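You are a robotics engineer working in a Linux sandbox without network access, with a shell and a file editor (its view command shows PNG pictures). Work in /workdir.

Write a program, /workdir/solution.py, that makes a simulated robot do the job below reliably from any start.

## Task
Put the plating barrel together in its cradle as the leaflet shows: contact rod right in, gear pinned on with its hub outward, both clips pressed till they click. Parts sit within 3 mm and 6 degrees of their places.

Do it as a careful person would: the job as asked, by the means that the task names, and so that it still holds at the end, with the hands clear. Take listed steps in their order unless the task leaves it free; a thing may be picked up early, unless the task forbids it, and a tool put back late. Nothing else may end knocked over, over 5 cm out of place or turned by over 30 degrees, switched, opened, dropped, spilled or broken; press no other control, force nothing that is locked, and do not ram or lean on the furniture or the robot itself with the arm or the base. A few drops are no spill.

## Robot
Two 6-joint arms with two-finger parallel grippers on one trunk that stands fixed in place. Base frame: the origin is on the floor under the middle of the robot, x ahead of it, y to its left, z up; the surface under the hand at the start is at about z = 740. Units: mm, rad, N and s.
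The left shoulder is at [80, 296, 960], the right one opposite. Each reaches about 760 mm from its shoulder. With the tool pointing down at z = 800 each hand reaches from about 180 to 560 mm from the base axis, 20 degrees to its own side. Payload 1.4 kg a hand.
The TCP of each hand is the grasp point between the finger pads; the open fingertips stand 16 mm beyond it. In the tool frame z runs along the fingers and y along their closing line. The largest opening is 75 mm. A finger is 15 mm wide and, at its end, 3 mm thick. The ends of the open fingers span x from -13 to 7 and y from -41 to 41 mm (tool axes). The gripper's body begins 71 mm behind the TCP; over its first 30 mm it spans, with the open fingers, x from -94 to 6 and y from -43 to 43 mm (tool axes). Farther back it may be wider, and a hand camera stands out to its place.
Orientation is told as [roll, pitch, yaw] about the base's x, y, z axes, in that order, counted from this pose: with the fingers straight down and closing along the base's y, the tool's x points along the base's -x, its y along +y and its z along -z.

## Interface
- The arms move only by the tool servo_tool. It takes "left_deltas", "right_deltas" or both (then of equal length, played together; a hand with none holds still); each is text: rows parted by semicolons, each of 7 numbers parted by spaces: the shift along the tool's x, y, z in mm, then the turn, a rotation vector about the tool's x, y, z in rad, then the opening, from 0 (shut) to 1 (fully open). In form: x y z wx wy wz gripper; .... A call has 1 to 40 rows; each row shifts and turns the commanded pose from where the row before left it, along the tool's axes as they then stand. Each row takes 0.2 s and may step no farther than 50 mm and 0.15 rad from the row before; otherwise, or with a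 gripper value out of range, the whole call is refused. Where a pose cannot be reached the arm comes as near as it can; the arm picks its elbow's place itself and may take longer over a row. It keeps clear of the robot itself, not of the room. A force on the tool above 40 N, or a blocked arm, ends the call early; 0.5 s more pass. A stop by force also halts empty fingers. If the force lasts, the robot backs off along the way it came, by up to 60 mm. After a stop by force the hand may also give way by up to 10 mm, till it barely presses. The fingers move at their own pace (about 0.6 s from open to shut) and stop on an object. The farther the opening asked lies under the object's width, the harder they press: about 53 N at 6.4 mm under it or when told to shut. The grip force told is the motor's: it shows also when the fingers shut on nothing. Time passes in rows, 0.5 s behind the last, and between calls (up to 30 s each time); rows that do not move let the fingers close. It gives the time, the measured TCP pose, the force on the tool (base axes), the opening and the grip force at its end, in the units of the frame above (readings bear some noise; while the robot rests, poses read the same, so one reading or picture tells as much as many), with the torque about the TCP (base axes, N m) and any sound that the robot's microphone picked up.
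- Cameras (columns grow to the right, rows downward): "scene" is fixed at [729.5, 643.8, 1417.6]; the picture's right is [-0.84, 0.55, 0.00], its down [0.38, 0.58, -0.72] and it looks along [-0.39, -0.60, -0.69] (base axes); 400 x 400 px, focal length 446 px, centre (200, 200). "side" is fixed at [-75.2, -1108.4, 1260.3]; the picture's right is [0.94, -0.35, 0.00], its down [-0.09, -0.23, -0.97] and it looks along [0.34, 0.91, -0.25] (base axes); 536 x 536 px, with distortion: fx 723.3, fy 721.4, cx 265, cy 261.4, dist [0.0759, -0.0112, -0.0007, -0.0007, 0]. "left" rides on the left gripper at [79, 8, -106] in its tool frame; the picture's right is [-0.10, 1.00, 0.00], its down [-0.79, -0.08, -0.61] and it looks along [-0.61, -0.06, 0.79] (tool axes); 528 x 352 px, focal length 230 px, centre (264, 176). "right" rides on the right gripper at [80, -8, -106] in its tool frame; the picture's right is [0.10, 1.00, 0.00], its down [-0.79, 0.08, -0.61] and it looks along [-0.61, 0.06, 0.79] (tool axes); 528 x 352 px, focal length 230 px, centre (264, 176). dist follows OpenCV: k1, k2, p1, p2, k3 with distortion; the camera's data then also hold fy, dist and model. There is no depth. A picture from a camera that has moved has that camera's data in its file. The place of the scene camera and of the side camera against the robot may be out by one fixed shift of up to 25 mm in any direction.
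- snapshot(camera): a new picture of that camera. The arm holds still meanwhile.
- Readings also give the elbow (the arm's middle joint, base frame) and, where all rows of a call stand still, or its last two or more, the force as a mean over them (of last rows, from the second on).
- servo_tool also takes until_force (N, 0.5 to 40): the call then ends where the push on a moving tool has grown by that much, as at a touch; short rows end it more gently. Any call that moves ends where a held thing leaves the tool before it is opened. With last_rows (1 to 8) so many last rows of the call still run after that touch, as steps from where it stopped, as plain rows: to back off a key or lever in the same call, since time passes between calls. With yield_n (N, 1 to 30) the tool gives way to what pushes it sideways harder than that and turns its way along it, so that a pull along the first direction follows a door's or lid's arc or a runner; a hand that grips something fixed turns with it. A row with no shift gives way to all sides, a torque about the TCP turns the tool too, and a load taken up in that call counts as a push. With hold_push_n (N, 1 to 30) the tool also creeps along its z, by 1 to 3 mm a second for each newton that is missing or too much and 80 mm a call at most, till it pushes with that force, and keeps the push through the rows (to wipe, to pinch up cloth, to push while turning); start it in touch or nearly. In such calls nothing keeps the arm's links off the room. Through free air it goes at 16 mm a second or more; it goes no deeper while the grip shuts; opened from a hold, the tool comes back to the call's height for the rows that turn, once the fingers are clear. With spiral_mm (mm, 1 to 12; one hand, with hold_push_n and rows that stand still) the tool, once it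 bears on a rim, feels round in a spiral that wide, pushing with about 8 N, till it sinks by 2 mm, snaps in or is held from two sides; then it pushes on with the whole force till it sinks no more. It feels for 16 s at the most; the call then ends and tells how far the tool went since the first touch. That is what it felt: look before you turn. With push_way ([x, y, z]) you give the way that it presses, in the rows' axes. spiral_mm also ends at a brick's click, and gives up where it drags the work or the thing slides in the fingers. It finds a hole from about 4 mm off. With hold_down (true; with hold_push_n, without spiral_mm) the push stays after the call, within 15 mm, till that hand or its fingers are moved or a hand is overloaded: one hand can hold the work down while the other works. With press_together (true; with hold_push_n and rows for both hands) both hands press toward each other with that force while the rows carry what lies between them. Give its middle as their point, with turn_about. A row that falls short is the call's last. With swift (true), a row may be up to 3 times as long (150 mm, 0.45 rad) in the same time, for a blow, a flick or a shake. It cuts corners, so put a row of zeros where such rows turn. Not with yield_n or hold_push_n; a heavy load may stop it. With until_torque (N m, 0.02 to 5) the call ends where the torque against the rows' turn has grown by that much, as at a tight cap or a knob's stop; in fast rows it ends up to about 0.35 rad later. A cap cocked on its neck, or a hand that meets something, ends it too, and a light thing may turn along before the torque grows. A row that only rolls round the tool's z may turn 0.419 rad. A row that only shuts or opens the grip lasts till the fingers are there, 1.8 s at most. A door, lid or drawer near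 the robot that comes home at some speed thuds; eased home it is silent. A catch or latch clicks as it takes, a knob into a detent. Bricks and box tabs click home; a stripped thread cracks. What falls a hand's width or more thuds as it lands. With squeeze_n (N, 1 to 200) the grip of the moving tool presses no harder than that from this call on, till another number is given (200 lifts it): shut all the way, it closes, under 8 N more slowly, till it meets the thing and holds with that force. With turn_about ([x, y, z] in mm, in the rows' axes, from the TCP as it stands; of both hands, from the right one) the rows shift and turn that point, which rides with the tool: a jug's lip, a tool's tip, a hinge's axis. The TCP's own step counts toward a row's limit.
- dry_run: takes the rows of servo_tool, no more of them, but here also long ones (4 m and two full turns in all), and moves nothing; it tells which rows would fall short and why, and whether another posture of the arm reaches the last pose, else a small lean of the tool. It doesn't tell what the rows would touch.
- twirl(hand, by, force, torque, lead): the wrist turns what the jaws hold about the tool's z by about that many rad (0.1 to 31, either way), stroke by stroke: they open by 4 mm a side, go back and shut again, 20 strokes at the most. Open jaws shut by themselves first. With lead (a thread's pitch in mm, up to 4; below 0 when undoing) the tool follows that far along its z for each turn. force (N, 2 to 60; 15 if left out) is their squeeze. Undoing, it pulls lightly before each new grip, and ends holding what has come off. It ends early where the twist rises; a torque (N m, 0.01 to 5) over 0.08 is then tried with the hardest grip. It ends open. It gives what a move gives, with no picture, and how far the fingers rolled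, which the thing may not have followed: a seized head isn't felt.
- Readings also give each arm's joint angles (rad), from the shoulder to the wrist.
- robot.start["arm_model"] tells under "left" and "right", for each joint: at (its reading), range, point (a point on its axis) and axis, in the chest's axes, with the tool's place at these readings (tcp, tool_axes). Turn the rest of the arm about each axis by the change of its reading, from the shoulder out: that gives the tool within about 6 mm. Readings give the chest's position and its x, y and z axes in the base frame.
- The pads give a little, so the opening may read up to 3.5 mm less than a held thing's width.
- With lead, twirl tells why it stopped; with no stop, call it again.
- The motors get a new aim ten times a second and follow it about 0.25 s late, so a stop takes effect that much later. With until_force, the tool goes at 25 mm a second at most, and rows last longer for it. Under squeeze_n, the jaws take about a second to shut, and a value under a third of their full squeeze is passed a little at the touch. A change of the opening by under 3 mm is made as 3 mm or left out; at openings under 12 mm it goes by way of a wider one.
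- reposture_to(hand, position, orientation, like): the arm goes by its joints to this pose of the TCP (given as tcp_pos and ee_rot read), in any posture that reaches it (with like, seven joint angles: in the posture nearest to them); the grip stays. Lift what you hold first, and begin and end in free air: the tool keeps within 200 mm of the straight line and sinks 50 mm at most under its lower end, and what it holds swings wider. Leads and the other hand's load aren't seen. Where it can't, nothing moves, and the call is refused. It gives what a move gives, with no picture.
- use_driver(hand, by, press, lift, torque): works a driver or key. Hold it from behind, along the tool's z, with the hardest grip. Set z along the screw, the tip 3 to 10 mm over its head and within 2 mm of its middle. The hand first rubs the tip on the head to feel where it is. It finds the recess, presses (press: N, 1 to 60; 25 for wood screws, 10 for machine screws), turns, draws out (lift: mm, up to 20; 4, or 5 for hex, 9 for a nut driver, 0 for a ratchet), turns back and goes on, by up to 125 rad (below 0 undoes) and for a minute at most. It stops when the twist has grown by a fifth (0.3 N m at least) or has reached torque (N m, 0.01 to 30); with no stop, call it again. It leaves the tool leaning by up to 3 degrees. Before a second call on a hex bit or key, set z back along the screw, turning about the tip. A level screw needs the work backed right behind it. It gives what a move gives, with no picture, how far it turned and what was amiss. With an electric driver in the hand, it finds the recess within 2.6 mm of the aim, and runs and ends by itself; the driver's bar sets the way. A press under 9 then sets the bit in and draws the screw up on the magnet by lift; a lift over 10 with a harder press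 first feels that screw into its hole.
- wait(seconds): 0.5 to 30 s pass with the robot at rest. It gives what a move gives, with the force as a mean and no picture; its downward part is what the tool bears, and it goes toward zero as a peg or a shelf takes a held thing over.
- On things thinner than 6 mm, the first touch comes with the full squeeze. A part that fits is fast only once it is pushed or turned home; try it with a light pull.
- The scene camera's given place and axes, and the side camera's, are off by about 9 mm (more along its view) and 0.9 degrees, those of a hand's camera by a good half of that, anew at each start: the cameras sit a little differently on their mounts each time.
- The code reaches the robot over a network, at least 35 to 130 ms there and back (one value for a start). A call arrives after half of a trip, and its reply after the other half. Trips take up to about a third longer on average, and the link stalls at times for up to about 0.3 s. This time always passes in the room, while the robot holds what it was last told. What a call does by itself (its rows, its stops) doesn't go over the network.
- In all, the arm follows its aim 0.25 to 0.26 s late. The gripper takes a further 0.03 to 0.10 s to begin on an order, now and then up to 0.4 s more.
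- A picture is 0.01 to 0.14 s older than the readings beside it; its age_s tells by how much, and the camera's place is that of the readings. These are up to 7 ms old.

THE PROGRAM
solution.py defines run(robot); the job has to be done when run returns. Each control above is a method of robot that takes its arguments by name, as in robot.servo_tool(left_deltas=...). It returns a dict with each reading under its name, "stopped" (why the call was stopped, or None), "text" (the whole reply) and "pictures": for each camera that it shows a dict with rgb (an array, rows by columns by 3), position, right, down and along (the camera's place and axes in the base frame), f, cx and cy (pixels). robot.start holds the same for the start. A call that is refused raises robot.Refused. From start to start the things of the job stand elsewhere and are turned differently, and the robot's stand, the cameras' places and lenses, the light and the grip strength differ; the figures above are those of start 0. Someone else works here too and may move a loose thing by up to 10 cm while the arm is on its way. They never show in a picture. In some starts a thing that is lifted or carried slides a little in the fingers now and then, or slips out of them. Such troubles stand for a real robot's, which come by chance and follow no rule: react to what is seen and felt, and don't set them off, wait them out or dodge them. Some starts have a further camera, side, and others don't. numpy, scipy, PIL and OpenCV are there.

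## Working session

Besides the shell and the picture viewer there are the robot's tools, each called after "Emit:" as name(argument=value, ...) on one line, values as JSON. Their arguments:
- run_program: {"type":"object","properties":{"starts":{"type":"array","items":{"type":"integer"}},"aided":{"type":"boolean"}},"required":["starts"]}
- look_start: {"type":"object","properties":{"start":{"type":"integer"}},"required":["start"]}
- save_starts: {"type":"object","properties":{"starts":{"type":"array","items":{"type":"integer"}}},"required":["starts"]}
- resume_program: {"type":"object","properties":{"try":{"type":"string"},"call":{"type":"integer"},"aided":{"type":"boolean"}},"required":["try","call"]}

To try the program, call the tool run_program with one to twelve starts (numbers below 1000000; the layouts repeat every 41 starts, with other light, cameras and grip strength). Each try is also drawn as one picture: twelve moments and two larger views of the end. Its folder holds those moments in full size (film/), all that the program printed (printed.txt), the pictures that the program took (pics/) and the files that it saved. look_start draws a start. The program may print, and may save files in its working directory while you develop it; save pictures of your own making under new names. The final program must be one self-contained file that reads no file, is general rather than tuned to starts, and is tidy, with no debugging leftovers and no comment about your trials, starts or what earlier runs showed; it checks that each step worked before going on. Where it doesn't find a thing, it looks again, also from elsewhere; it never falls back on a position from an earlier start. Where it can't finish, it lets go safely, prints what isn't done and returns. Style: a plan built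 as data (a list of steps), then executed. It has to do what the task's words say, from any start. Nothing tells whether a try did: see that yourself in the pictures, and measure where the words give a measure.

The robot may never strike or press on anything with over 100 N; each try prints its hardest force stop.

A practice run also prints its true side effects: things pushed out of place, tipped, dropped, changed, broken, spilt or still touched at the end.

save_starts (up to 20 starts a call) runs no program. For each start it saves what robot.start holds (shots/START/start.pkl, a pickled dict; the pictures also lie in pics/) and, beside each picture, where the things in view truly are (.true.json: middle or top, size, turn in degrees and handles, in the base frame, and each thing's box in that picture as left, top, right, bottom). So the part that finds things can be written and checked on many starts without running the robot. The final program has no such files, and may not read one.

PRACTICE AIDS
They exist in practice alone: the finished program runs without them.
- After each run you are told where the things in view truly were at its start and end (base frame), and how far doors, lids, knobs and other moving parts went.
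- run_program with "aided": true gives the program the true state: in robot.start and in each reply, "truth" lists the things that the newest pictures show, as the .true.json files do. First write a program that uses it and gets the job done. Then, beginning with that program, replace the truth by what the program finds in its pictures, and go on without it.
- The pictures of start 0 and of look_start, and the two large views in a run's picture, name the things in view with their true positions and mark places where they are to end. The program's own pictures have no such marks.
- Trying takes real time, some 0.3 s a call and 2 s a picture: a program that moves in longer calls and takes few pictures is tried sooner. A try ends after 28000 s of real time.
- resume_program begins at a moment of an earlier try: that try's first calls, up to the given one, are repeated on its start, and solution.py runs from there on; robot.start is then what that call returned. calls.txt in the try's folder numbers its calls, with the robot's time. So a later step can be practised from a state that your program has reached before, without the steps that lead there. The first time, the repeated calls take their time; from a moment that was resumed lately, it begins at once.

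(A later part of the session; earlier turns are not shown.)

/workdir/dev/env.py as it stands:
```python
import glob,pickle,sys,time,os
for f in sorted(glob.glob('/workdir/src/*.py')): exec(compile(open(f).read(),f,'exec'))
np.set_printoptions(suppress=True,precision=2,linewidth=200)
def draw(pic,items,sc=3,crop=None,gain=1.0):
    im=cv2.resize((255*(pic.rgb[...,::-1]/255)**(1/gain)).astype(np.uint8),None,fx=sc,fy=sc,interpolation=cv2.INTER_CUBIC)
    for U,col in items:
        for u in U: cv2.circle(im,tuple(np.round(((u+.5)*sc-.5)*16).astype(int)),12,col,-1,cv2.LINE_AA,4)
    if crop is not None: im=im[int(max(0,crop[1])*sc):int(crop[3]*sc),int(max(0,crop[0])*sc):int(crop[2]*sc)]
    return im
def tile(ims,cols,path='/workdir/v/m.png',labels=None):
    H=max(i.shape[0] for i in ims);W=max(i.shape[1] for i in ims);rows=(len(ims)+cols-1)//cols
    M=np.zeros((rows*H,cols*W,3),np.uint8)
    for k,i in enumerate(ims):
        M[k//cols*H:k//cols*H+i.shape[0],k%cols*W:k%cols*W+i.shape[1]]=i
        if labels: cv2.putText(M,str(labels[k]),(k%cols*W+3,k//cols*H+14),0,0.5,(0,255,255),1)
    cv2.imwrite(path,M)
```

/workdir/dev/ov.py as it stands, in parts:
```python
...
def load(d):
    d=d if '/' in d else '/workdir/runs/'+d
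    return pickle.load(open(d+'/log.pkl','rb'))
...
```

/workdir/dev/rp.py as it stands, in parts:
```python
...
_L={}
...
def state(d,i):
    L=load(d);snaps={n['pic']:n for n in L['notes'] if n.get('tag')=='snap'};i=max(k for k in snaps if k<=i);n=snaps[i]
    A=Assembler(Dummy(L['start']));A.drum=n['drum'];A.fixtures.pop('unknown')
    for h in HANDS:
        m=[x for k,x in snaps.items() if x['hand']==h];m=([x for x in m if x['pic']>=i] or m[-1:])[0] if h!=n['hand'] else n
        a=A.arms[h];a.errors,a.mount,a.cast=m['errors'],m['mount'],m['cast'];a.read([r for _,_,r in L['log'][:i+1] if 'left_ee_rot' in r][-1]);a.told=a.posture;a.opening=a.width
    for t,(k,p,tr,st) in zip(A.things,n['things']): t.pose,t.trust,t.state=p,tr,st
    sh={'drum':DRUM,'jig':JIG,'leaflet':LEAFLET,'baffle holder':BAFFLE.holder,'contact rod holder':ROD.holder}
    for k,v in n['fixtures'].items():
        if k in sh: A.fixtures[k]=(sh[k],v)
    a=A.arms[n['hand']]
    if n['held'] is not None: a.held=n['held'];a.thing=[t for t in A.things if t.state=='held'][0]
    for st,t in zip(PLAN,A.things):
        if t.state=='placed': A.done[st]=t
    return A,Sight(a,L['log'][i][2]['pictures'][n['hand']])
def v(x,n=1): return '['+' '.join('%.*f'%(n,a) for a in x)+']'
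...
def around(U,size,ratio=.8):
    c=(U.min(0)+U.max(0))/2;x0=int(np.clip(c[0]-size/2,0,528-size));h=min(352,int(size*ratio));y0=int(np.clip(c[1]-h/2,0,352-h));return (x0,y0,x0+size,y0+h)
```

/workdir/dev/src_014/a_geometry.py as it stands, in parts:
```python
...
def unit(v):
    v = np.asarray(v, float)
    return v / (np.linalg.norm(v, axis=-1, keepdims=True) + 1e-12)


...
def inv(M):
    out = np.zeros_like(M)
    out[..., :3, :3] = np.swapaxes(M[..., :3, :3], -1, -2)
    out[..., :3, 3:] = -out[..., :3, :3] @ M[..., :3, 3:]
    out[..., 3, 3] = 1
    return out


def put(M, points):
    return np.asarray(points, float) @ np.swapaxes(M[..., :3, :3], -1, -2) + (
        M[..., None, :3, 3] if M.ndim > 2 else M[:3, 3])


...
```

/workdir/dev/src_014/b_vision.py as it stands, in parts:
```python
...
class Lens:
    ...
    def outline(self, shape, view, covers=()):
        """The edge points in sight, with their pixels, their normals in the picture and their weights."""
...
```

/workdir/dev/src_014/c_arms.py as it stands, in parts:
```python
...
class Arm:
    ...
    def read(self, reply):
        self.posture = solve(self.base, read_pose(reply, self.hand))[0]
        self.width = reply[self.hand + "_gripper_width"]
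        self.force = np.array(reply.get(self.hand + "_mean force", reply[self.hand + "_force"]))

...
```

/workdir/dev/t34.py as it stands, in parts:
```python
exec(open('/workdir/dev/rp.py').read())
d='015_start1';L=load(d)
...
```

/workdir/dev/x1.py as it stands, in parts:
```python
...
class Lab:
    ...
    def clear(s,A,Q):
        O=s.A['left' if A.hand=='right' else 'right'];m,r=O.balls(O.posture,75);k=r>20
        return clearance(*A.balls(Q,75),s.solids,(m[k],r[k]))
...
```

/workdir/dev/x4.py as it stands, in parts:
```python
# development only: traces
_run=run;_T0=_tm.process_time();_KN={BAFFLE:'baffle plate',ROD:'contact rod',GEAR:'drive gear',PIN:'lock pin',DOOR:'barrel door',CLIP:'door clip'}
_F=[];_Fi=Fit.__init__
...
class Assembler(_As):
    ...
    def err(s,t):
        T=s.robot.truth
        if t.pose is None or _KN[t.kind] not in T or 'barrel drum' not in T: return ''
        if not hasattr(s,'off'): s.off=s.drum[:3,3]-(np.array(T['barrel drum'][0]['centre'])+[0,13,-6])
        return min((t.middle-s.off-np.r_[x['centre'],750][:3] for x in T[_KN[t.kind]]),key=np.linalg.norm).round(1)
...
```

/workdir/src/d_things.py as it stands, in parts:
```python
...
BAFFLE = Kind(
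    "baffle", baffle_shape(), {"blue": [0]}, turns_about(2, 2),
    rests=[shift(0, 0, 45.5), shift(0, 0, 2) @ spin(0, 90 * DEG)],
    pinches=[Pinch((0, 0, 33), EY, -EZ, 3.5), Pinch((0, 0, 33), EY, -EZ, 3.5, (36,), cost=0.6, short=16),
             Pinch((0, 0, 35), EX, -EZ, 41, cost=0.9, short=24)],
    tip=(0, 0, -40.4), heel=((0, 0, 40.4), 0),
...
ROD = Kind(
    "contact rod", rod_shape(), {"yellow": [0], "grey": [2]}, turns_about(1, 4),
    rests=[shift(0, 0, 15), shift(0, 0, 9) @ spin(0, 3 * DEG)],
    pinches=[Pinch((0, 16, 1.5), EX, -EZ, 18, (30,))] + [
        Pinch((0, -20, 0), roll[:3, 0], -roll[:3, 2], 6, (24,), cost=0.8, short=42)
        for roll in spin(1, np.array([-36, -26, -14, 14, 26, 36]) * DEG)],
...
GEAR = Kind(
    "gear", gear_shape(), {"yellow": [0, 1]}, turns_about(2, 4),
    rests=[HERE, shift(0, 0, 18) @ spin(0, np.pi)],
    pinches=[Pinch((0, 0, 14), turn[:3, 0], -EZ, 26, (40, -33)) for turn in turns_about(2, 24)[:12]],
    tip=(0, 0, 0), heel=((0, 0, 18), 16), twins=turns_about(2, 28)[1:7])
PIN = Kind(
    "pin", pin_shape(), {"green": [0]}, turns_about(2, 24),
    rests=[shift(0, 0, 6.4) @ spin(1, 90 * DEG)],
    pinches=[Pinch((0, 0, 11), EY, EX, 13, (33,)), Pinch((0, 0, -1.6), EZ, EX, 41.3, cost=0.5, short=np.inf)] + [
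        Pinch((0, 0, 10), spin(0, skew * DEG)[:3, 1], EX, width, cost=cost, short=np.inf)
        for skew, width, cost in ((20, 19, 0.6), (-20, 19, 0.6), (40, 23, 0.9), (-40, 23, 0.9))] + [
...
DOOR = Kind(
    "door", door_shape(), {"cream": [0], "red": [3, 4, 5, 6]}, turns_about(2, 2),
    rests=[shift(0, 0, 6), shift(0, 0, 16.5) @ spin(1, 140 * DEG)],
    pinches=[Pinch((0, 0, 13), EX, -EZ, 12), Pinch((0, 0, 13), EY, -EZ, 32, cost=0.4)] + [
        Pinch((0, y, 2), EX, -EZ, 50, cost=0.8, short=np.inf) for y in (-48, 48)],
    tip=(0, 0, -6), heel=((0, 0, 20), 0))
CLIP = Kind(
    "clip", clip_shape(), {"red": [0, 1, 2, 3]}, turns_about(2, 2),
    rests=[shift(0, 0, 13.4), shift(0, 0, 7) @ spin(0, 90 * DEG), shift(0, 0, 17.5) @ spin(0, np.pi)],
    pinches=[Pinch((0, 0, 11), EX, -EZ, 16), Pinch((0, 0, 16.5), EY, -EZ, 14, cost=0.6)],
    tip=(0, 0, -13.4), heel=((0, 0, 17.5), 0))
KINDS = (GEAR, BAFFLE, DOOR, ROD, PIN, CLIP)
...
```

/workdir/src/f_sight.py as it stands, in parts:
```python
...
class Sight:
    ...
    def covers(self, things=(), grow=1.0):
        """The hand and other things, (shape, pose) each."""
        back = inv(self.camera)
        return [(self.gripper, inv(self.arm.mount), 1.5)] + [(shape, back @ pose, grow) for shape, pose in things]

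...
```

```bash
cd /workdir && export OMP_NUM_THREADS=1 && python dev/ov.py 015_start2 373 391 410 462 478 480 482 494 w200 c3 && sed -n '/STEP 5/,/STEP 6/p' runs/015_start2/trace.txt | grep -v advance | cut -c1-170 | tail -12; python - <<'E'
import pickle,numpy as np
L=pickle.load(open('/workdir/runs/015_start2/log.pkl','rb'))
for i,(n,kw,r) in enumerate(L['log']):
    if n=='snapshot' and 355<i<545:
        print(i,[(t['name'][-4:],t['centre'],t.get('yaw'),t.get('tilt')) for t in r.get('truth',[]) if ('clip' in t['name'] and t['centre'][2]>800) or 'barrel door' in t['name']])
E
```

```text
495  911s  drum 0.45/122 door 0.43 mouth [-0.7 4.2 1.4] [0.1 0.2 -0.2]
507  924s  push False 4:2.7[0.5 -0.8]F-1 -2:0.1[-0.2 -0.7]F5 -6:-0.9[-0.1 0.1]F7 -9:-1.7[-0.6 0.3]F12 -12:-2.7[-0.9 0.9]F16 -16:-3.4[-1.3 1.2]F21 -20:-4.5[-1.2 1.0]F24
509  927s   move 6:8.1[-1.3 0.4]F-1 x2 aside [0.0 1.4 0.0] trim [-2.9 -0.2 2.4]
512  929s  held 0.50 tip [0.6 -0.0 -1.0] turn [0.9 0.9 -0.5] w 13.1
512  929s  drum 0.45/123 door 0.40 mouth [-1.6 4.3 -0.0] [0.1 -0.1 -0.2]
525  943s  push False 4:4.4[0.5 -0.4]F-2 -10:0.4[-1.0 0.0]F11 -13:-0.7[-1.2 0.3]F19 -16:-1.1[-1.3 0.4]F22 -20:-3.0[-2.1 0.1]F25
527  946s   move 6:7.8[0.5 1.8]F0 x2 aside [0.0 -1.4 0.0] trim [-2.4 -0.6 4.1]
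530  948s  held 0.46 tip [-0.1 -0.2 0.1] turn [0.3 -0.3 -0.1] w 13.1
530  948s  drum 0.44/117 door 0.39 mouth [-0.6 1.0 0.8] [0.2 0.1 -0.4]
537  956s  push True 4:3.5[0.0 -0.1]F-2 -4:0.3[-0.2 -0.3]F5 -8:-1.1[0.2 -0.5]F8 -12:-1.9[0.3 -0.5]F11 -15:-3.1[0.0 -0.7]F18*
539  959s  grip 33 -> 33.1
540  960s STEP 6 clip at the rod's end
356 [('door', [445.0, 1.0, 867.0], 90.0, 0)]
359 [('door', [445.0, 1.0, 867.0], 90.0, 0)]
361 [('door', [445.0, 1.0, 867.0], 90.0, 0)]
373 [('door', [445.0, 1.0, 867.0], 90.0, 0), ('clip', [446.0, -48.0, 891.0], -90.0, 1)]
377 [('door', [445.0, 1.0, 867.0], 90.0, 0), ('clip', [442.0, -42.0, 890.0], -90.0, 2)]
391 [('door', [444.0, 1.0, 867.0], 89.0, 0), ('clip', [442.0, -41.0, 873.0], -91.0, 3)]
410 [('door', [444.0, 1.0, 867.0], 89.0, 0), ('clip', [442.0, -43.0, 874.0], -90.0, 3)]
427 [('door', [444.0, 1.0, 867.0], 90.0, 0), ('clip', [442.0, -45.0, 873.0], -90.0, 3)]
444 [('door', [444.0, 1.0, 867.0], 90.0, 0), ('clip', [443.0, -43.0, 875.0], -90.0, 2)]
462 [('door', [443.0, 2.0, 867.0], 90.0, 0), ('clip', [442.0, -41.0, 873.0], -91.0, 4)]
478 [('door', [443.0, 1.0, 867.0], 90.0, 0), ('clip', [436.0, -45.0, 898.0], -90.0, 2)]
480 [('door', [443.0, 1.0, 867.0], 90.0, 0), ('clip', [437.0, -44.0, 898.0], -90.0, 2)]
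482 [('door', [443.0, 1.0, 867.0], 90.0, 0), ('clip', [437.0, -44.0, 898.0], -90.0, 2)]
494 [('door', [444.0, 2.0, 867.0], 90.0, 0), ('clip', [444.0, -44.0, 868.0], -90.0, 0)]
511 [('door', [443.0, 2.0, 867.0], 90.0, 0), ('clip', [443.0, -41.0, 873.0], -90.0, 1)]
529 [('door', [443.0, 2.0, 867.0], 90.0, 0), ('clip', [443.0, -41.0, 869.0], -90.0, 3)]
541 [('door', [444.0, 1.0, 867.0], 90.0, 0), ('clip', [444.0, -45.0, 867.0], -91.0, 0)]
543 [('door', [444.0, 1.0, 867.0], 90.0, 0), ('clip', [444.0, -45.0, 867.0], -91.0, 0)]
```

View /workdir/v/m.png

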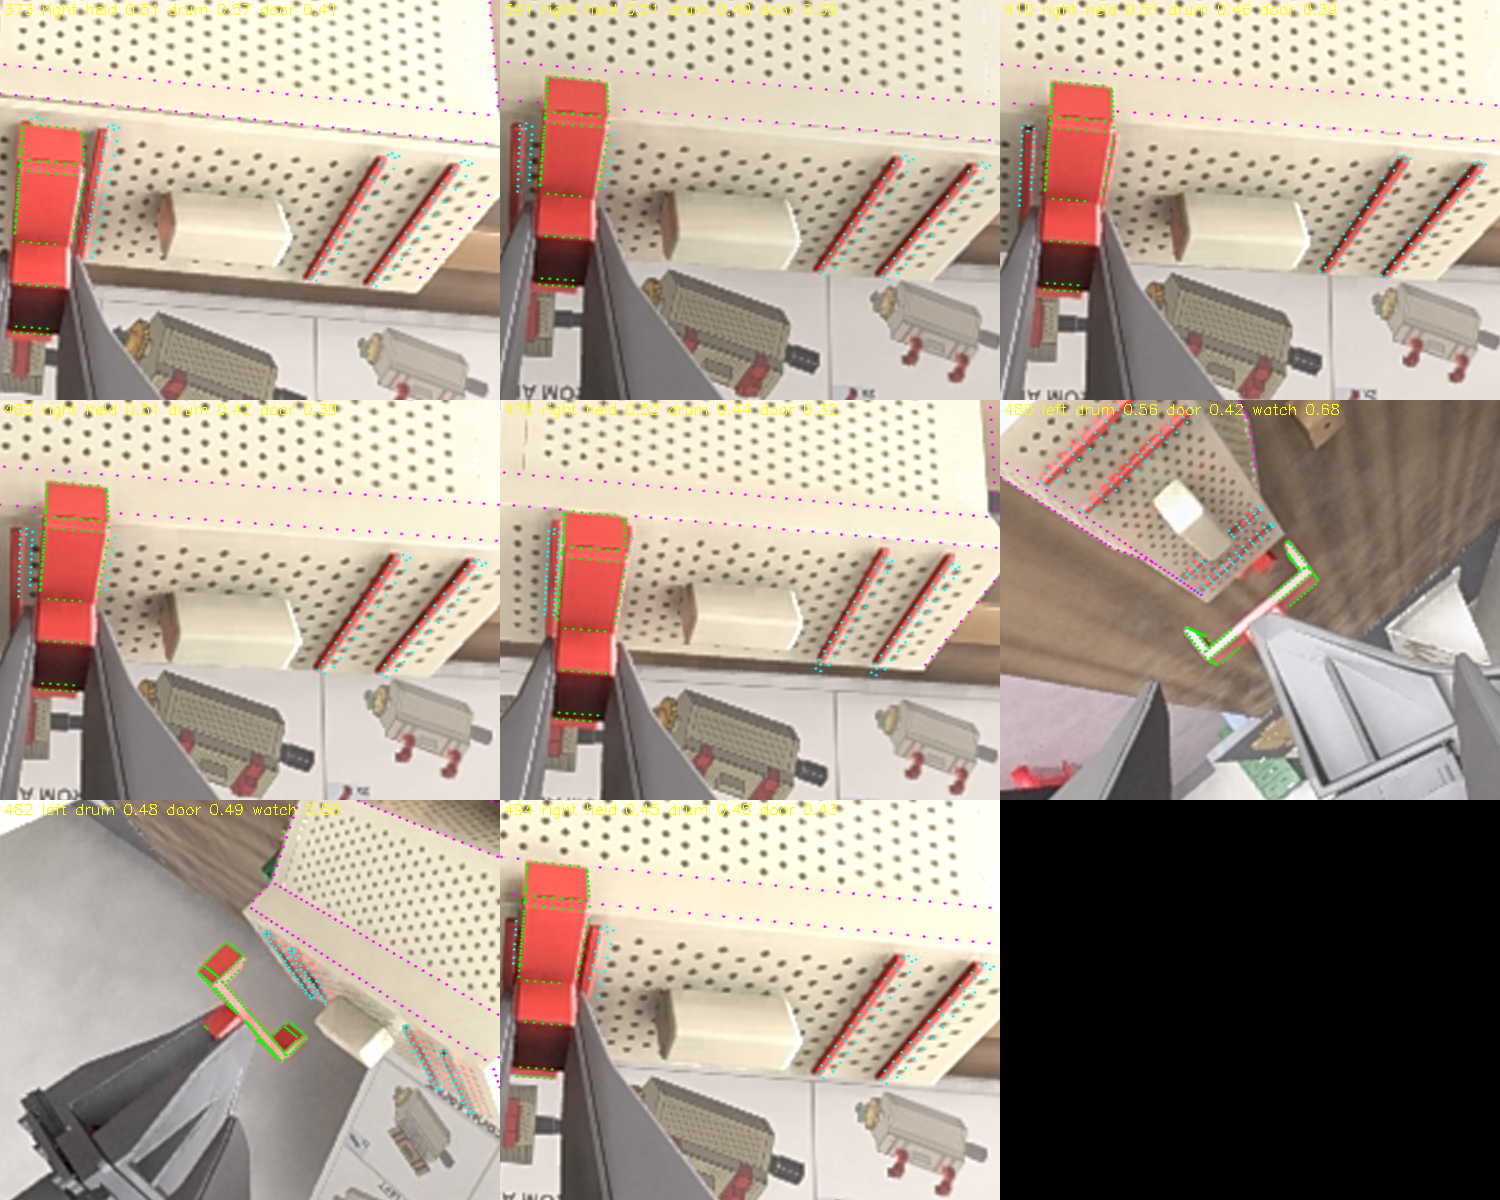

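```bash
cd /workdir && export OMP_NUM_THREADS=1 && sed -n '/STEP 4/,$p' runs/015_start5/trace.txt | grep -v "advance False" | cut -c1-150 | awk '!/move/ || /move (25|19|17)/' | head -70; python - <<'E'
import pickle,numpy as np
L=pickle.load(open('/workdir/runs/015_start5/log.pkl','rb'))
for i,(n,kw,r) in enumerate(L['log']):
    if n=='snapshot' and 280<i:
        print(i,[(t['name'][-4:],t['centre'],t.get('yaw'),t.get('tilt')) for t in r.get('truth',[]) if ('clip' in t['name'] and t['centre'][2]>800) or 'barrel d' in t['name']])
    if n!='snapshot' and 505<i<525: print(i,n[:5],r.get('right_tcp_pos'),r.get('right_force'),r.get('right_torque'),r.get('right_gripper_width'),r.get('heard'))
E
```

```text
256  452s STEP 4 door onto the collar
258  454s locate door 0.58 [107 -55 -55] [-1.1  0.7 -0. ]
258  454s choose right direct merit 1.9 width 12 lean 18 spot cpu 47
260  467s  pregrasp q 0.57 [-1.7 -2.6 -0.0][-0.1 -0.1 0.1] [ 1.   2.9 -0. ]
267  475s  lower 0.8 miss [-0.9 -0.4 -0.8] F [-2 -1 2]
268  476s  grip 0 -> 11.0
272  484s   move 19:18.7[0.9 -1.0]F-2 x2 aside [0.0 0.0 0.0] trim [0.2 2.3 1.9]
273  484s  held 0.41 tip [0.7 0.6 0.1] turn [-0.8 0.2 0.4] w 11.0
273  484s  drum 0.48/42  mouth [1.8 1.6 0.5] [-0.0 0.1 -0.2]
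277  488s  drum 0.53/45  mouth [0.5 -2.5 0.6] [0.2 0.0 -0.1]
300  511s  advance True 8:8.2[-1.0 -1.2]F0 5:7.6[-0.5 -1.0]F-1 3:6.9[0.6 0.0]F-0 0:4.1[-1.0 -0.8]F3 -2:2.8[-0.5 -1.0]F10
300  511s  push True 
302  514s  grip 31 -> 31.2
306  527s  drum 0.69/87  mouth [-0.1 0.1 -0.9] [-0.2 -0.1 -0.0]
306  527s inspect False q 0.25 [1.0 0.1 1.0] [-2.3 -0.2 -0.6] [([-1.0, -5.0, 62.0], -91.0, 3)]
308  529s  drum 0.65/58  mouth [1.9 2.1 -0.1] [-0.3 -0.1 0.3]
308  529s inspect True q 0.28 [0.5 0.2 1.3] [-2.2 -0.3 -0.5] [([-1.0, -5.0, 62.0], -91.0, 3)]
308  529s STEP 5 clip at the gear's end
311  540s locate clip 0.40 [-20 -188 -53] [ 0.1 -0.5 -0.1]
311  540s choose right direct merit 2.1 width 14 lean 11 spot cpu 52
313  545s  pregrasp q 0.59 [-1.0 0.0 -0.3][-0.2 -0.2 0.1] [ 0.6 -1.4 -0.4]
320  553s  lower 0.2 miss [-0.9 -0.6 -0.2] F [-0 0 1]
321  554s  grip 0 -> 13.2
325  563s   move 25:22.5[0.7 -0.2]F-1 x2 aside [0.0 0.0 0.0] trim [-0.6 0.3 2.2]
326  563s  held 0.40 tip [0.2 0.0 -0.3] turn [0.1 5.2 0.4] w 13.2
326  563s  drum 0.68/83 door 0.30 mouth [0.5 -1.3 1.0] [0.1 -0.1 0.0]
329  567s   move 19:20.2[0.4 0.0]F1 x3 aside [0.0 0.0 0.0] trim [2.0 1.1 5.3]
330  567s  drum 0.65/86 door 0.34 mouth [1.0 -1.8 1.1] [-0.0 -0.1 -0.0]
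335  573s   move 17:17.7[0.5 -0.0]F0 x5 aside [0.0 0.0 0.0] trim [2.6 1.1 3.7]
356  594s  advance True 10:8.4[-1.3 -2.4]F1 7:7.3[-1.9 -1.7]F0 4:5.4[-1.7 -2.0]F2 1:4.6[-1.7 -2.3]F7 -1:4.1[-1.7 -2.4]F6 -4:3.5[-2.1 -1.9]F13
357  594s  held 0.48 tip [-7.4 0.4 -1.3] turn [-0.2 5.8 0.5] w 13.2
357  594s  drum 0.66/83 door 0.28 mouth [1.8 -0.8 -1.1] [0.1 0.1 -0.1]
363  602s  push False 4:7.2[2.4 -1.1]F26
373  612s   move 25:20.7[-2.2 -0.1]F-2 x2 aside [0.0 0.0 0.0] trim [-8.4 -2.4 -0.8]
374  612s  held 0.41 tip [5.0 0.3 3.6] turn [0.1 -11.1 -0.4] w 13.2
374  612s  drum 0.56/125 door 0.28 mouth [-2.4 3.1 1.2] [0.1 -0.6 -0.1]
376  621s  drum 0.45/67  mouth [-1.9 -0.5 1.0] [0.2 0.0 -0.5]
378  634s  drum 0.61/137 door 0.45 mouth [1.4 0.6 -0.1] [0.0 0.0 0.5]
379  639s  watch 0.46/78[-0.2 1.0 0.2] 0.15/76[-0.7 0.6 0.2] tip [1.7 4.8 1.6] turn [0.7 -1.7 0.7]
384  645s   move 17:17.9[0.7 1.8]F-1 x5 aside [0.0 0.0 0.0] trim [1.0 0.3 2.9]
440  703s   move 25:23.1[-1.5 -1.3]F1 x2 aside [0.0 0.0 0.0] trim [-2.8 2.8 1.7]
441  703s  held 0.00 tip [0.0 0.0 0.0] turn [0.0 0.0 0.0] w 13.2
441  703s  drum 0.66/81 door 0.36 mouth [0.2 1.6 1.1] [0.1 -0.0 0.2]
443  710s  drum 0.76/28 door 0.40 mouth [0.2 0.6 -0.2] [0.1 0.0 0.0]
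445  720s  drum 0.69/103 door 0.46 mouth [1.7 -0.7 -0.9] [-0.1 -0.1 0.3]
447  733s  watch 0.44/80[-0.2 0.9 0.3] 0.30/107[-0.9 0.3 0.3] tip [-5.5 -4.2 1.5] turn [-1.6 2.2 -0.3]
450  736s   move 17:17.7[0.1 0.4]F1 x3 aside [0.0 0.0 0.0] trim [-2.9 2.0 3.4]
456  742s  advance True 15:16.1[-2.2 -0.9]F1 12:13.1[-0.8 -0.6]F-0 10:12.7[0.6 0.5]F2 7:8.8[-0.3 -0.3]F0 5:5.2[-1.2 -0.7]F0 2:2.6[-0.4 -0.8]F1
457  742s  held 0.46 tip [-1.7 -0.8 1.4] turn [0.2 -0.7 -0.4] w 13.2
457  742s  drum 0.67/81 door 0.43 mouth [1.4 -0.4 0.7] [0.2 -0.1 -0.3]
463  749s  advance True -0:1.3[-1.1 0.2]F1
467  753s  push True 4:6.0[0.1 0.7]F-1 -4:-0.5[-1.3 -0.1]F1 -7:-1.7[-1.2 -0.3]F9 -11:-2.7[-1.0 -0.1]F13 -14:-4.1[-1.1 -0.3]F17*
469  755s  grip 33 -> 32.4
470  757s STEP 6 clip at the rod's end
472  760s locate clip 0.37 [48 -191 -53] [ 1.1 -0.1  0.3]
472  760s choose right direct merit 1.6 width 16 lean 24 spot cpu 69
474  764s  pregrasp q 0.44 [0.3 -0.1 -0.3][-0.3 -0.1 0.6] [ 1.3  0.1 -0.1]
481  772s  lower -0.2 miss [-0.9 -0.4 0.2] F [-4 -2 4]
482  773s  grip 0 -> 17.0
486  785s   move 25:25.4[1.8 0.8]F0 x2 aside [0.0 0.0 0.0] trim [-0.7 3.3 3.7]
487  785s  held 0.53 tip [0.8 0.2 0.1] turn [-0.4 4.4 0.5] w 16.8
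487  785s  drum 0.56/64 door 0.33 mouth [-1.7 -0.1 1.6] [0.2 -1.0 -0.4]
490  790s   move 19:17.7[-0.3 -0.9]F1 x3 aside [0.0 0.0 0.0] trim [-0.7 4.7 4.3]
491  790s  drum 0.58/41 door 0.34 mouth [0.4 -1.3 1.3] [0.1 -0.0 0.0]
496  795s   move 17:16.0[-0.9 -1.0]F-2 x5 aside [0.0 0.0 0.0] trim [-1.8 1.5 3.0]
503  802s  advance True 15:15.6[-0.5 -1.4]F-2 12:15.2[-1.2 -0.4]F1 10:12.8[-1.5 -0.8]F1 7:9.8[-0.4 -1.3]F-0 5:9.0[-0.1 0.3]F2 2:5.9[0.4 0.6]F0 -0:1.4[
504  802s  held 0.59 tip [-0.1 -0.0 0.2] turn [0.1 -0.1 -0.0] w 16.8
504  802s  drum 0.31/21 door 0.34 mouth [0.5 -2.2 0.2] [0.1 0.0 -0.1]
511  810s  advance True 2:4.0[0.5 -0.1]F1 -1:2.3[0.5 0.7]F2 -4:0.4[0.3 0.6]F4
516  815s  push None 4:4.3[-0.0 0.0]F0 -7:-0.6[0.2 0.8]F7 -10:-1.3[-0.1 1.2]F12 -14:-2.2[-0.7 1.8]F13 -18:-3.5[-1.8 2.7]F16
305 [('door', [394.0, 45.0, 870.0], -91.0, 3), ('drum', [396.0, 38.0, 814.0], -90.0, 0)]
307 [('door', [394.0, 45.0, 870.0], -91.0, 3), ('drum', [396.0, 38.0, 814.0], -90.0, 0)]
310 [('door', [394.0, 45.0, 870.0], -91.0, 3), ('drum', [396.0, 38.0, 814.0], -90.0, 0)]
312 [('door', [394.0, 45.0, 870.0], -91.0, 3), ('drum', [396.0, 38.0, 814.0], -90.0, 0)]
325 [('door', [394.0, 45.0, 870.0], -91.0, 3), ('clip', [397.0, 4.0, 890.0], 89.0, 1), ('drum', [396.0, 38.0, 814.0], -90.0, 0)]
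329 [('door', [395.0, 45.0, 870.0], -90.0, 3), ('clip', [395.0, 4.0, 888.0], 90.0, 6), ('drum', [396.0, 38.0, 814.0], -90.0, 0)]
356 [('door', [394.0, 47.0, 872.0], -91.0, 5), ('clip', [393.0, 1.0, 874.0], 90.0, 6), ('drum', [396.0, 38.0, 814.0], -90.0, 0)]
373 [('door', [388.0, 50.0, 873.0], -90.0, 15), ('clip', [386.0, 4.0, 882.0], 90.0, 10), ('drum', [394.0, 38.0, 815.0], -90.0, 2)]
375 [('door', [388.0, 50.0, 873.0], -90.0, 15), ('clip', [386.0, 3.0, 883.0], 90.0, 10), ('drum', [394.0, 38.0, 815.0], -90.0, 2)]
377 [('door', [396.0, 50.0, 867.0], -90.0, 0), ('clip', [381.0, 0.0, 883.0], 90.0, 9), ('drum', [396.0, 38.0, 814.0], -90.0, 0)]
440 [('door', [396.0, 50.0, 867.0], -90.0, 0), ('clip', [388.0, 1.0, 892.0], 89.0, 2), ('drum', [396.0, 38.0, 814.0], -90.0, 0)]
442 [('door', [396.0, 50.0, 867.0], -90.0, 0), ('clip', [387.0, 1.0, 892.0], 89.0, 2), ('drum', [396.0, 38.0, 814.0], -90.0, 0)]
444 [('door', [396.0, 50.0, 867.0], -90.0, 0), ('clip', [387.0, 1.0, 892.0], 89.0, 2), ('drum', [396.0, 38.0, 814.0], -90.0, 0)]
456 [('door', [396.0, 50.0, 867.0], -91.0, 0), ('clip', [395.0, 5.0, 870.0], 90.0, 1), ('drum', [396.0, 38.0, 814.0], -90.0, 0)]
471 [('door', [394.0, 48.0, 867.0], -90.0, 0), ('clip', [394.0, 4.0, 867.0], 90.0, 0), ('drum', [394.0, 36.0, 814.0], -90.0, 0)]
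473 [('door', [394.0, 48.0, 867.0], -90.0, 0), ('clip', [394.0, 4.0, 867.0], 90.0, 0), ('drum', [394.0, 36.0, 814.0], -90.0, 0)]
486 [('door', [394.0, 48.0, 867.0], -90.0, 0), ('clip', [394.0, 4.0, 867.0], 90.0, 0), ('clip', [397.0, 95.0, 891.0], -91.0, 1), ('drum', [394.0, 36.0, 814.0], -90.0, 0)]
490 [('door', [394.0, 48.0, 867.0], -90.0, 0), ('clip', [394.0, 4.0, 867.0], 90.0, 0), ('clip', [391.0, 94.0, 885.0], -91.0, 4), ('drum', [394.0, 36.0, 814.0], -90.0, 0)]
503 [('door', [394.0, 48.0, 867.0], -90.0, 0), ('clip', [394.0, 4.0, 867.0], 90.0, 0), ('clip', [394.0, 94.0, 870.0], -90.0, 4), ('drum', [394.0, 36.0, 814.0], -90.0, 0)]
506 servo [389.9, 97.4, 897.3] [4.5, 5.5, 0.0] [-0.01, -0.01, -0.02] 16.8 None
507 servo [389.5, 96.8, 898.0] [5.3, 5.6, 0.3] [-0.02, -0.01, -0.04] 16.8 None
508 servo [390.0, 96.7, 897.7] [1.7, 2.9, 0.9] [-0.01, 0.02, -0.04] 16.8 None
509 servo [390.1, 97.3, 896.1] [2.3, 2.9, 2.0] [-0.02, 0.0, -0.04] 16.8 None
510 servo [389.8, 97.0, 894.2] [2.5, 3.9, 4.0] [-0.1, 0.04, -0.03] 16.8 None
511 servo [389.7, 97.0, 893.3] [0.2, -0.2, 6.9] [-0.13, 0.05, -0.03] 16.8 None
512 servo [389.4, 97.4, 892.6] [1.1, 0.1, 12.2] [-0.17, 0.07, -0.03] 16.8 None
513 servo [388.9, 97.8, 891.7] [-1.1, -1.1, 12.6] [-0.14, 0.07, 0.03] 16.8 None
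514 servo [387.9, 98.6, 890.4] [-3.3, -4.3, 16.0] [-0.25, 0.18, 0.04] 16.8 None
515 servo [389.7, 102.0, 892.0] [3.2, 0.9, 8.7] [-0.13, 0.18, 0.04] 17.0 None
516 wait [389.5, 102.0, 892.0] [-0.3, -1.7, 5.0] [-0.09, 0.13, 0.03] 16.8 None
517 servo [388.6, 102.5, 928.3] [-3.0, -4.8, -1.2] [0.09, 0.01, 0.03] 16.8 None
518 servo [435.2, -133.5, 818.6] [0.3, 0.0, 1.7] [-0.02, 0.08, 0.05] 16.8 None
519 [('door', [397.0, 52.0, 867.0], -90.0, 0), ('clip', [396.0, 6.0, 867.0], 90.0, 0), ('drum', [396.0, 38.0, 814.0], -90.0, 0)]
520 servo [436.4, -137.7, 795.6] [-4.1, -2.0, 0.8] [-0.07, 0.0, 0.04] 16.8 None
521 servo [438.0, -134.7, 796.3] [-3.7, -1.1, 0.6] [-0.02, -0.03, 0.0] 16.8 None
522 servo [438.1, -134.7, 796.3] [-2.3, -1.0, 0.5] [-0.05, -0.04, 0.04] 16.8 None
523 servo [435.9, -135.5, 790.5] [0.2, -0.2, 1.0] [-0.05, 0.06, 0.04] 16.8 None
524 servo [436.5, -133.8, 784.5] [-1.3, -1.2, 1.5] [-0.08, 0.0, 0.02] 16.8 None
531 [('door', [397.0, 52.0, 867.0], -90.0, 0), ('clip', [396.0, 6.0, 867.0], 90.0, 0), ('drum', [396.0, 38.0, 814.0], -90.0, 0)]
533 [('door', [397.0, 52.0, 867.0], -90.0, 0), ('clip', [396.0, 6.0, 867.0], 90.0, 0), ('drum', [396.0, 38.0, 814.0], -90.0, 0)]
546 [('door', [397.0, 52.0, 867.0], -90.0, 0), ('clip', [396.0, 6.0, 867.0], 90.0, 0), ('clip', [398.0, 95.0, 891.0], -91.0, 1), ('drum', [396.0, 38.0, 814.0], -90.0, 0)]
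550 [('door', [397.0, 52.0, 867.0], -90.0, 0), ('clip', [396.0, 6.0, 867.0], 90.0, 0), ('clip', [393.0, 97.0, 886.0], -91.0, 4), ('drum', [396.0, 38.0, 814.0], -90.0, 0)]
563 [('door', [397.0, 52.0, 867.0], -90.0, 0), ('clip', [396.0, 6.0, 867.0], 90.0, 0), ('clip', [396.0, 96.0, 870.0], -91.0, 4), ('drum', [396.0, 38.0, 814.0], -90.0, 0)]
```

```bash
cd /workdir && export OMP_NUM_THREADS=1 && cat > dev/t35.py <<'E'
# per-picture error of (held part - drum) against truth, from the notes
exec(open('/workdir/dev/rp.py').read())
KN={BAFFLE:'baffle plate',ROD:'contact rod',GEAR:'drive gear',PIN:'lock pin',DOOR:'barrel door',CLIP:'door clip'}
rows={}
for d in sorted(x.split('/')[-1] for p in sys.argv[1:] for x in glob.glob('/workdir/runs/%s_*'%p)):
    L=load(d);N={}
    for n in L['notes']:
        if 'pic' in n: N.setdefault(n['pic'],{})[n['tag']]=n
    for i,n in N.items():
        if 'drum' not in n or 'snap' not in n: continue
        s=n['snap'];held=[KINDS[t[0]] for t in s['things'] if t[3]=='held']
        if not held: continue
        k=held[0];T={}
        for t in L['log'][i][2].get('truth',[]): T.setdefault(t['name'],[]).append(t)
        if KN[k] not in T or 'barrel drum' not in T or T['barrel drum'][0].get('tilt'): continue
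        if 'watch' in n: how='watch';view=n['watch']['view'];q=n['watch']['q']
        elif s['held'] is not None: how='own';view=n['held']['view'] if 'held' in n else inv(s['mount'])@s['held'];q=n['held']['q'] if 'held' in n else 0
        else: continue
        est=put(inv(n['drum']['view'])@view,k.middle);c=np.array(T['barrel drum'][0]['centre'])+[0,13,-6]
        tr=min((np.array(t['centre'])-c for t in T[KN[k]] if len(t['centre'])==3),key=lambda x:np.linalg.norm(x-est))
        rows.setdefault((k.name,how),[]).append((d,i,est-tr,n['drum']['q'],len(n['drum']['px']),q,inv(n['drum']['view'])[:3,3]-est))
    _L.clear()
for key,R in rows.items():
    E=np.array([r[2] for r in R]);print(key,len(R),'median',v(np.median(E,0)),'mad sd',v(1.48*np.median(np.abs(E-np.median(E,0)),0)),'sd',v(E.std(0)))
    bad=[r for r in R if np.abs(r[2]).max()>2.4]
    print('   ',len(bad),'; '.join('%s:%d%s q%.2f/%d eye%s'%(r[0][1:3]+r[0][9:],r[1],v(r[2],0),r[3],r[4],v(unit(r[6]))) for r in bad[:14]))
E
python dev/t35.py 014 015
```

```text
Traceback (most recent call last):
  File "/workdir/dev/t35.py", line 6, in <module>
    L=load(d);N={}
  File "<string>", line 5, in load
FileNotFoundError: [Errno 2] No such file or directory: '/workdir/runs/014_start14/log.pkl'
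```

```bash
cd /workdir && export OMP_NUM_THREADS=1 && sed -i "s#x.split('/')\[-1\] for p in sys.argv\[1:\] for x in glob.glob('/workdir/runs/%s_\*'%p)#x.split('/')[-2] for p in sys.argv[1:] for x in glob.glob('/workdir/runs/%s_*/log.pkl'%p)#" dev/t35.py && python dev/t35.py 014 015
```

```text
('baffle', 'own') 36 median [0.3 -0.2 0.3] mad sd [1.0 0.9 0.7] sd [1.7 1.2 0.9]
    5 149:64[-5 -3 3] q0.67/188 eye[-0.8 -0.5 0.4]; 151:152[6 -0 -2] q0.52/282 eye[-0.7 0.0 0.7]; 152:72[3 1 -1] q0.68/222 eye[-0.6 -0.4 0.7]; 152:89[1 -3 -1] q0.54/291 eye[-0.8 -0.0 0.7]; 1522:63[4 3 -0] q0.58/318 eye[-0.7 -0.3 0.7]
('baffle', 'watch') 24 median [0.7 0.1 0.1] mad sd [1.0 1.7 0.6] sd [1.2 1.7 0.7]
    4 148:55[3 2 -1] q0.50/374 eye[-0.6 -0.7 0.3]; 1522:65[-0 3 -1] q0.56/322 eye[0.2 -1.0 0.1]; 153:56[4 5 -2] q0.56/238 eye[-0.6 -0.8 0.3]; 155:58[4 3 -2] q0.56/381 eye[-0.6 -0.7 0.3]
('contact rod', 'own') 10 median [-0.4 -2.0 -0.8] mad sd [1.0 1.7 0.7] sd [0.9 1.2 0.9]
    4 1426:161[-1 -3 -1] q0.00/3 eye[-0.0 0.9 0.4]; 1435:178[1 -3 -1] q0.67/38 eye[0.1 0.9 0.3]; 149:132[-2 -3 2] q0.00/0 eye[-0.1 0.9 0.5]; 1514:118[0 -5 -1] q0.53/44 eye[0.0 0.9 0.3]
('contact rod', 'watch') 20 median [0.1 0.1 -0.3] mad sd [2.1 1.3 0.9] sd [1.9 1.4 1.1]
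    7 1435:180[3 -1 -0] q0.55/294 eye[-0.8 -0.4 0.5]; 1435:182[3 -1 -0] q0.71/199 eye[0.2 -0.6 0.7]; 148:237[2 2 -0] q0.50/305 eye[-0.8 -0.5 0.4]; 149:134[-3 -1 1] q0.44/352 eye[-0.8 -0.6 0.3]; 1514:120[1 5 -4] q0.64/369 eye[-0.8 -0.5 0.5]; 153:143[-3 1 -0] q0.56/270 eye[-0.1 -0.6 0.8]; 155:132[3 2 -1] q0.55/195 eye[-0.8 -0.5 0.3]
('gear', 'own') 20 median [0.1 -0.4 0.2] mad sd [0.5 0.4 0.5] sd [0.4 0.5 0.4]
    0 
('pin', 'own') 19 median [0.1 -0.3 -0.6] mad sd [0.6 1.0 1.8] sd [0.5 2.0 6.1]
    5 148:378[1 -1 -20] q0.64/295 eye[0.0 -0.4 0.9]; 148:382[0 -1 -20] q0.62/279 eye[0.0 -0.4 0.9]; 152:262[-0 -6 3] q0.56/225 eye[-0.0 -0.3 1.0]; 152:266[0 -6 2] q0.53/267 eye[-0.0 -0.5 0.9]; 152:298[-0 -3 2] q0.53/314 eye[-0.0 -0.5 0.9]
('door', 'own') 20 median [-0.0 0.6 -0.2] mad sd [0.5 0.9 0.7] sd [0.4 1.3 0.5]
    1 155:276[-0 5 -1] q0.53/51 eye[0.1 -0.8 0.7]
('clip', 'own') 63 median [0.1 0.1 -0.3] mad sd [0.8 0.7 0.8] sd [1.5 0.9 1.5]
    10 152:373[2 1 -4] q0.57/171 eye[-0.7 -0.0 0.7]; 152:377[2 1 -4] q0.60/162 eye[-0.7 -0.0 0.7]; 152:391[2 1 -3] q0.49/159 eye[-0.7 -0.0 0.7]; 152:410[2 1 -3] q0.46/164 eye[-0.7 -0.1 0.7]; 152:427[3 1 -4] q0.42/165 eye[-0.7 -0.1 0.7]; 152:444[2 1 -4] q0.43/162 eye[-0.7 -0.1 0.7]; 152:462[2 1 -3] q0.42/164 eye[-0.7 -0.1 0.7]; 152:478[2 -0 -7] q0.44/176 eye[-0.7 -0.1 0.7]; 155:356[9 1 2] q0.66/113 eye[-0.8 -0.1 0.6]; 155:440[3 5 -2] q0.66/123 eye[-0.7 -0.1 0.7]
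('clip', 'watch') 11 median [0.2 0.1 -0.7] mad sd [0.4 1.2 0.7] sd [1.9 1.4 0.6]
    2 155:377[7 4 -2] q0.61/207 eye[-0.8 0.6 0.2]; 155:442[0 3 -1] q0.76/63 eye[-0.2 0.9 0.2]
('pin', 'watch') 2 median [2.1 -0.9 -1.6] mad sd [2.5 0.5 1.0] sd [1.7 0.4 0.7]
    1 152:300[4 -1 -2] q0.51/351 eye[-0.9 0.2 0.4]
```

```bash
cd /workdir && export OMP_NUM_THREADS=1 && cat > dev/t36.py <<'E'
exec(open('/workdir/dev/rp.py').read())
ims=[];lab=[]
for d,i in [('015_start5',325),('015_start5',486),('015_start2',373)]:
    A,g=state(d,i);a=g.arm;L=load(d);n=[n for n in L['notes'] if n.get('pic')==i and n['tag']=='held'][0]
    cov=g.covers();U=g.picture.outline(CLIP.shape,inv(a.mount)@a.held,cov)[1];c=around(U,90,1.0)
    ims+= [draw(g.picture,[],5.5,c,1.2),draw(g.picture,[(U,(255,255,0))],5.5,c,1.2),draw(g.picture,[(n['px'],(0,255,0))],5.5,c,1.2)];lab+=['%s %d'%(d,i),'before','after']
tile(ims,3,labels=lab)
E
python dev/t36.py
```

```text
(no output)
```

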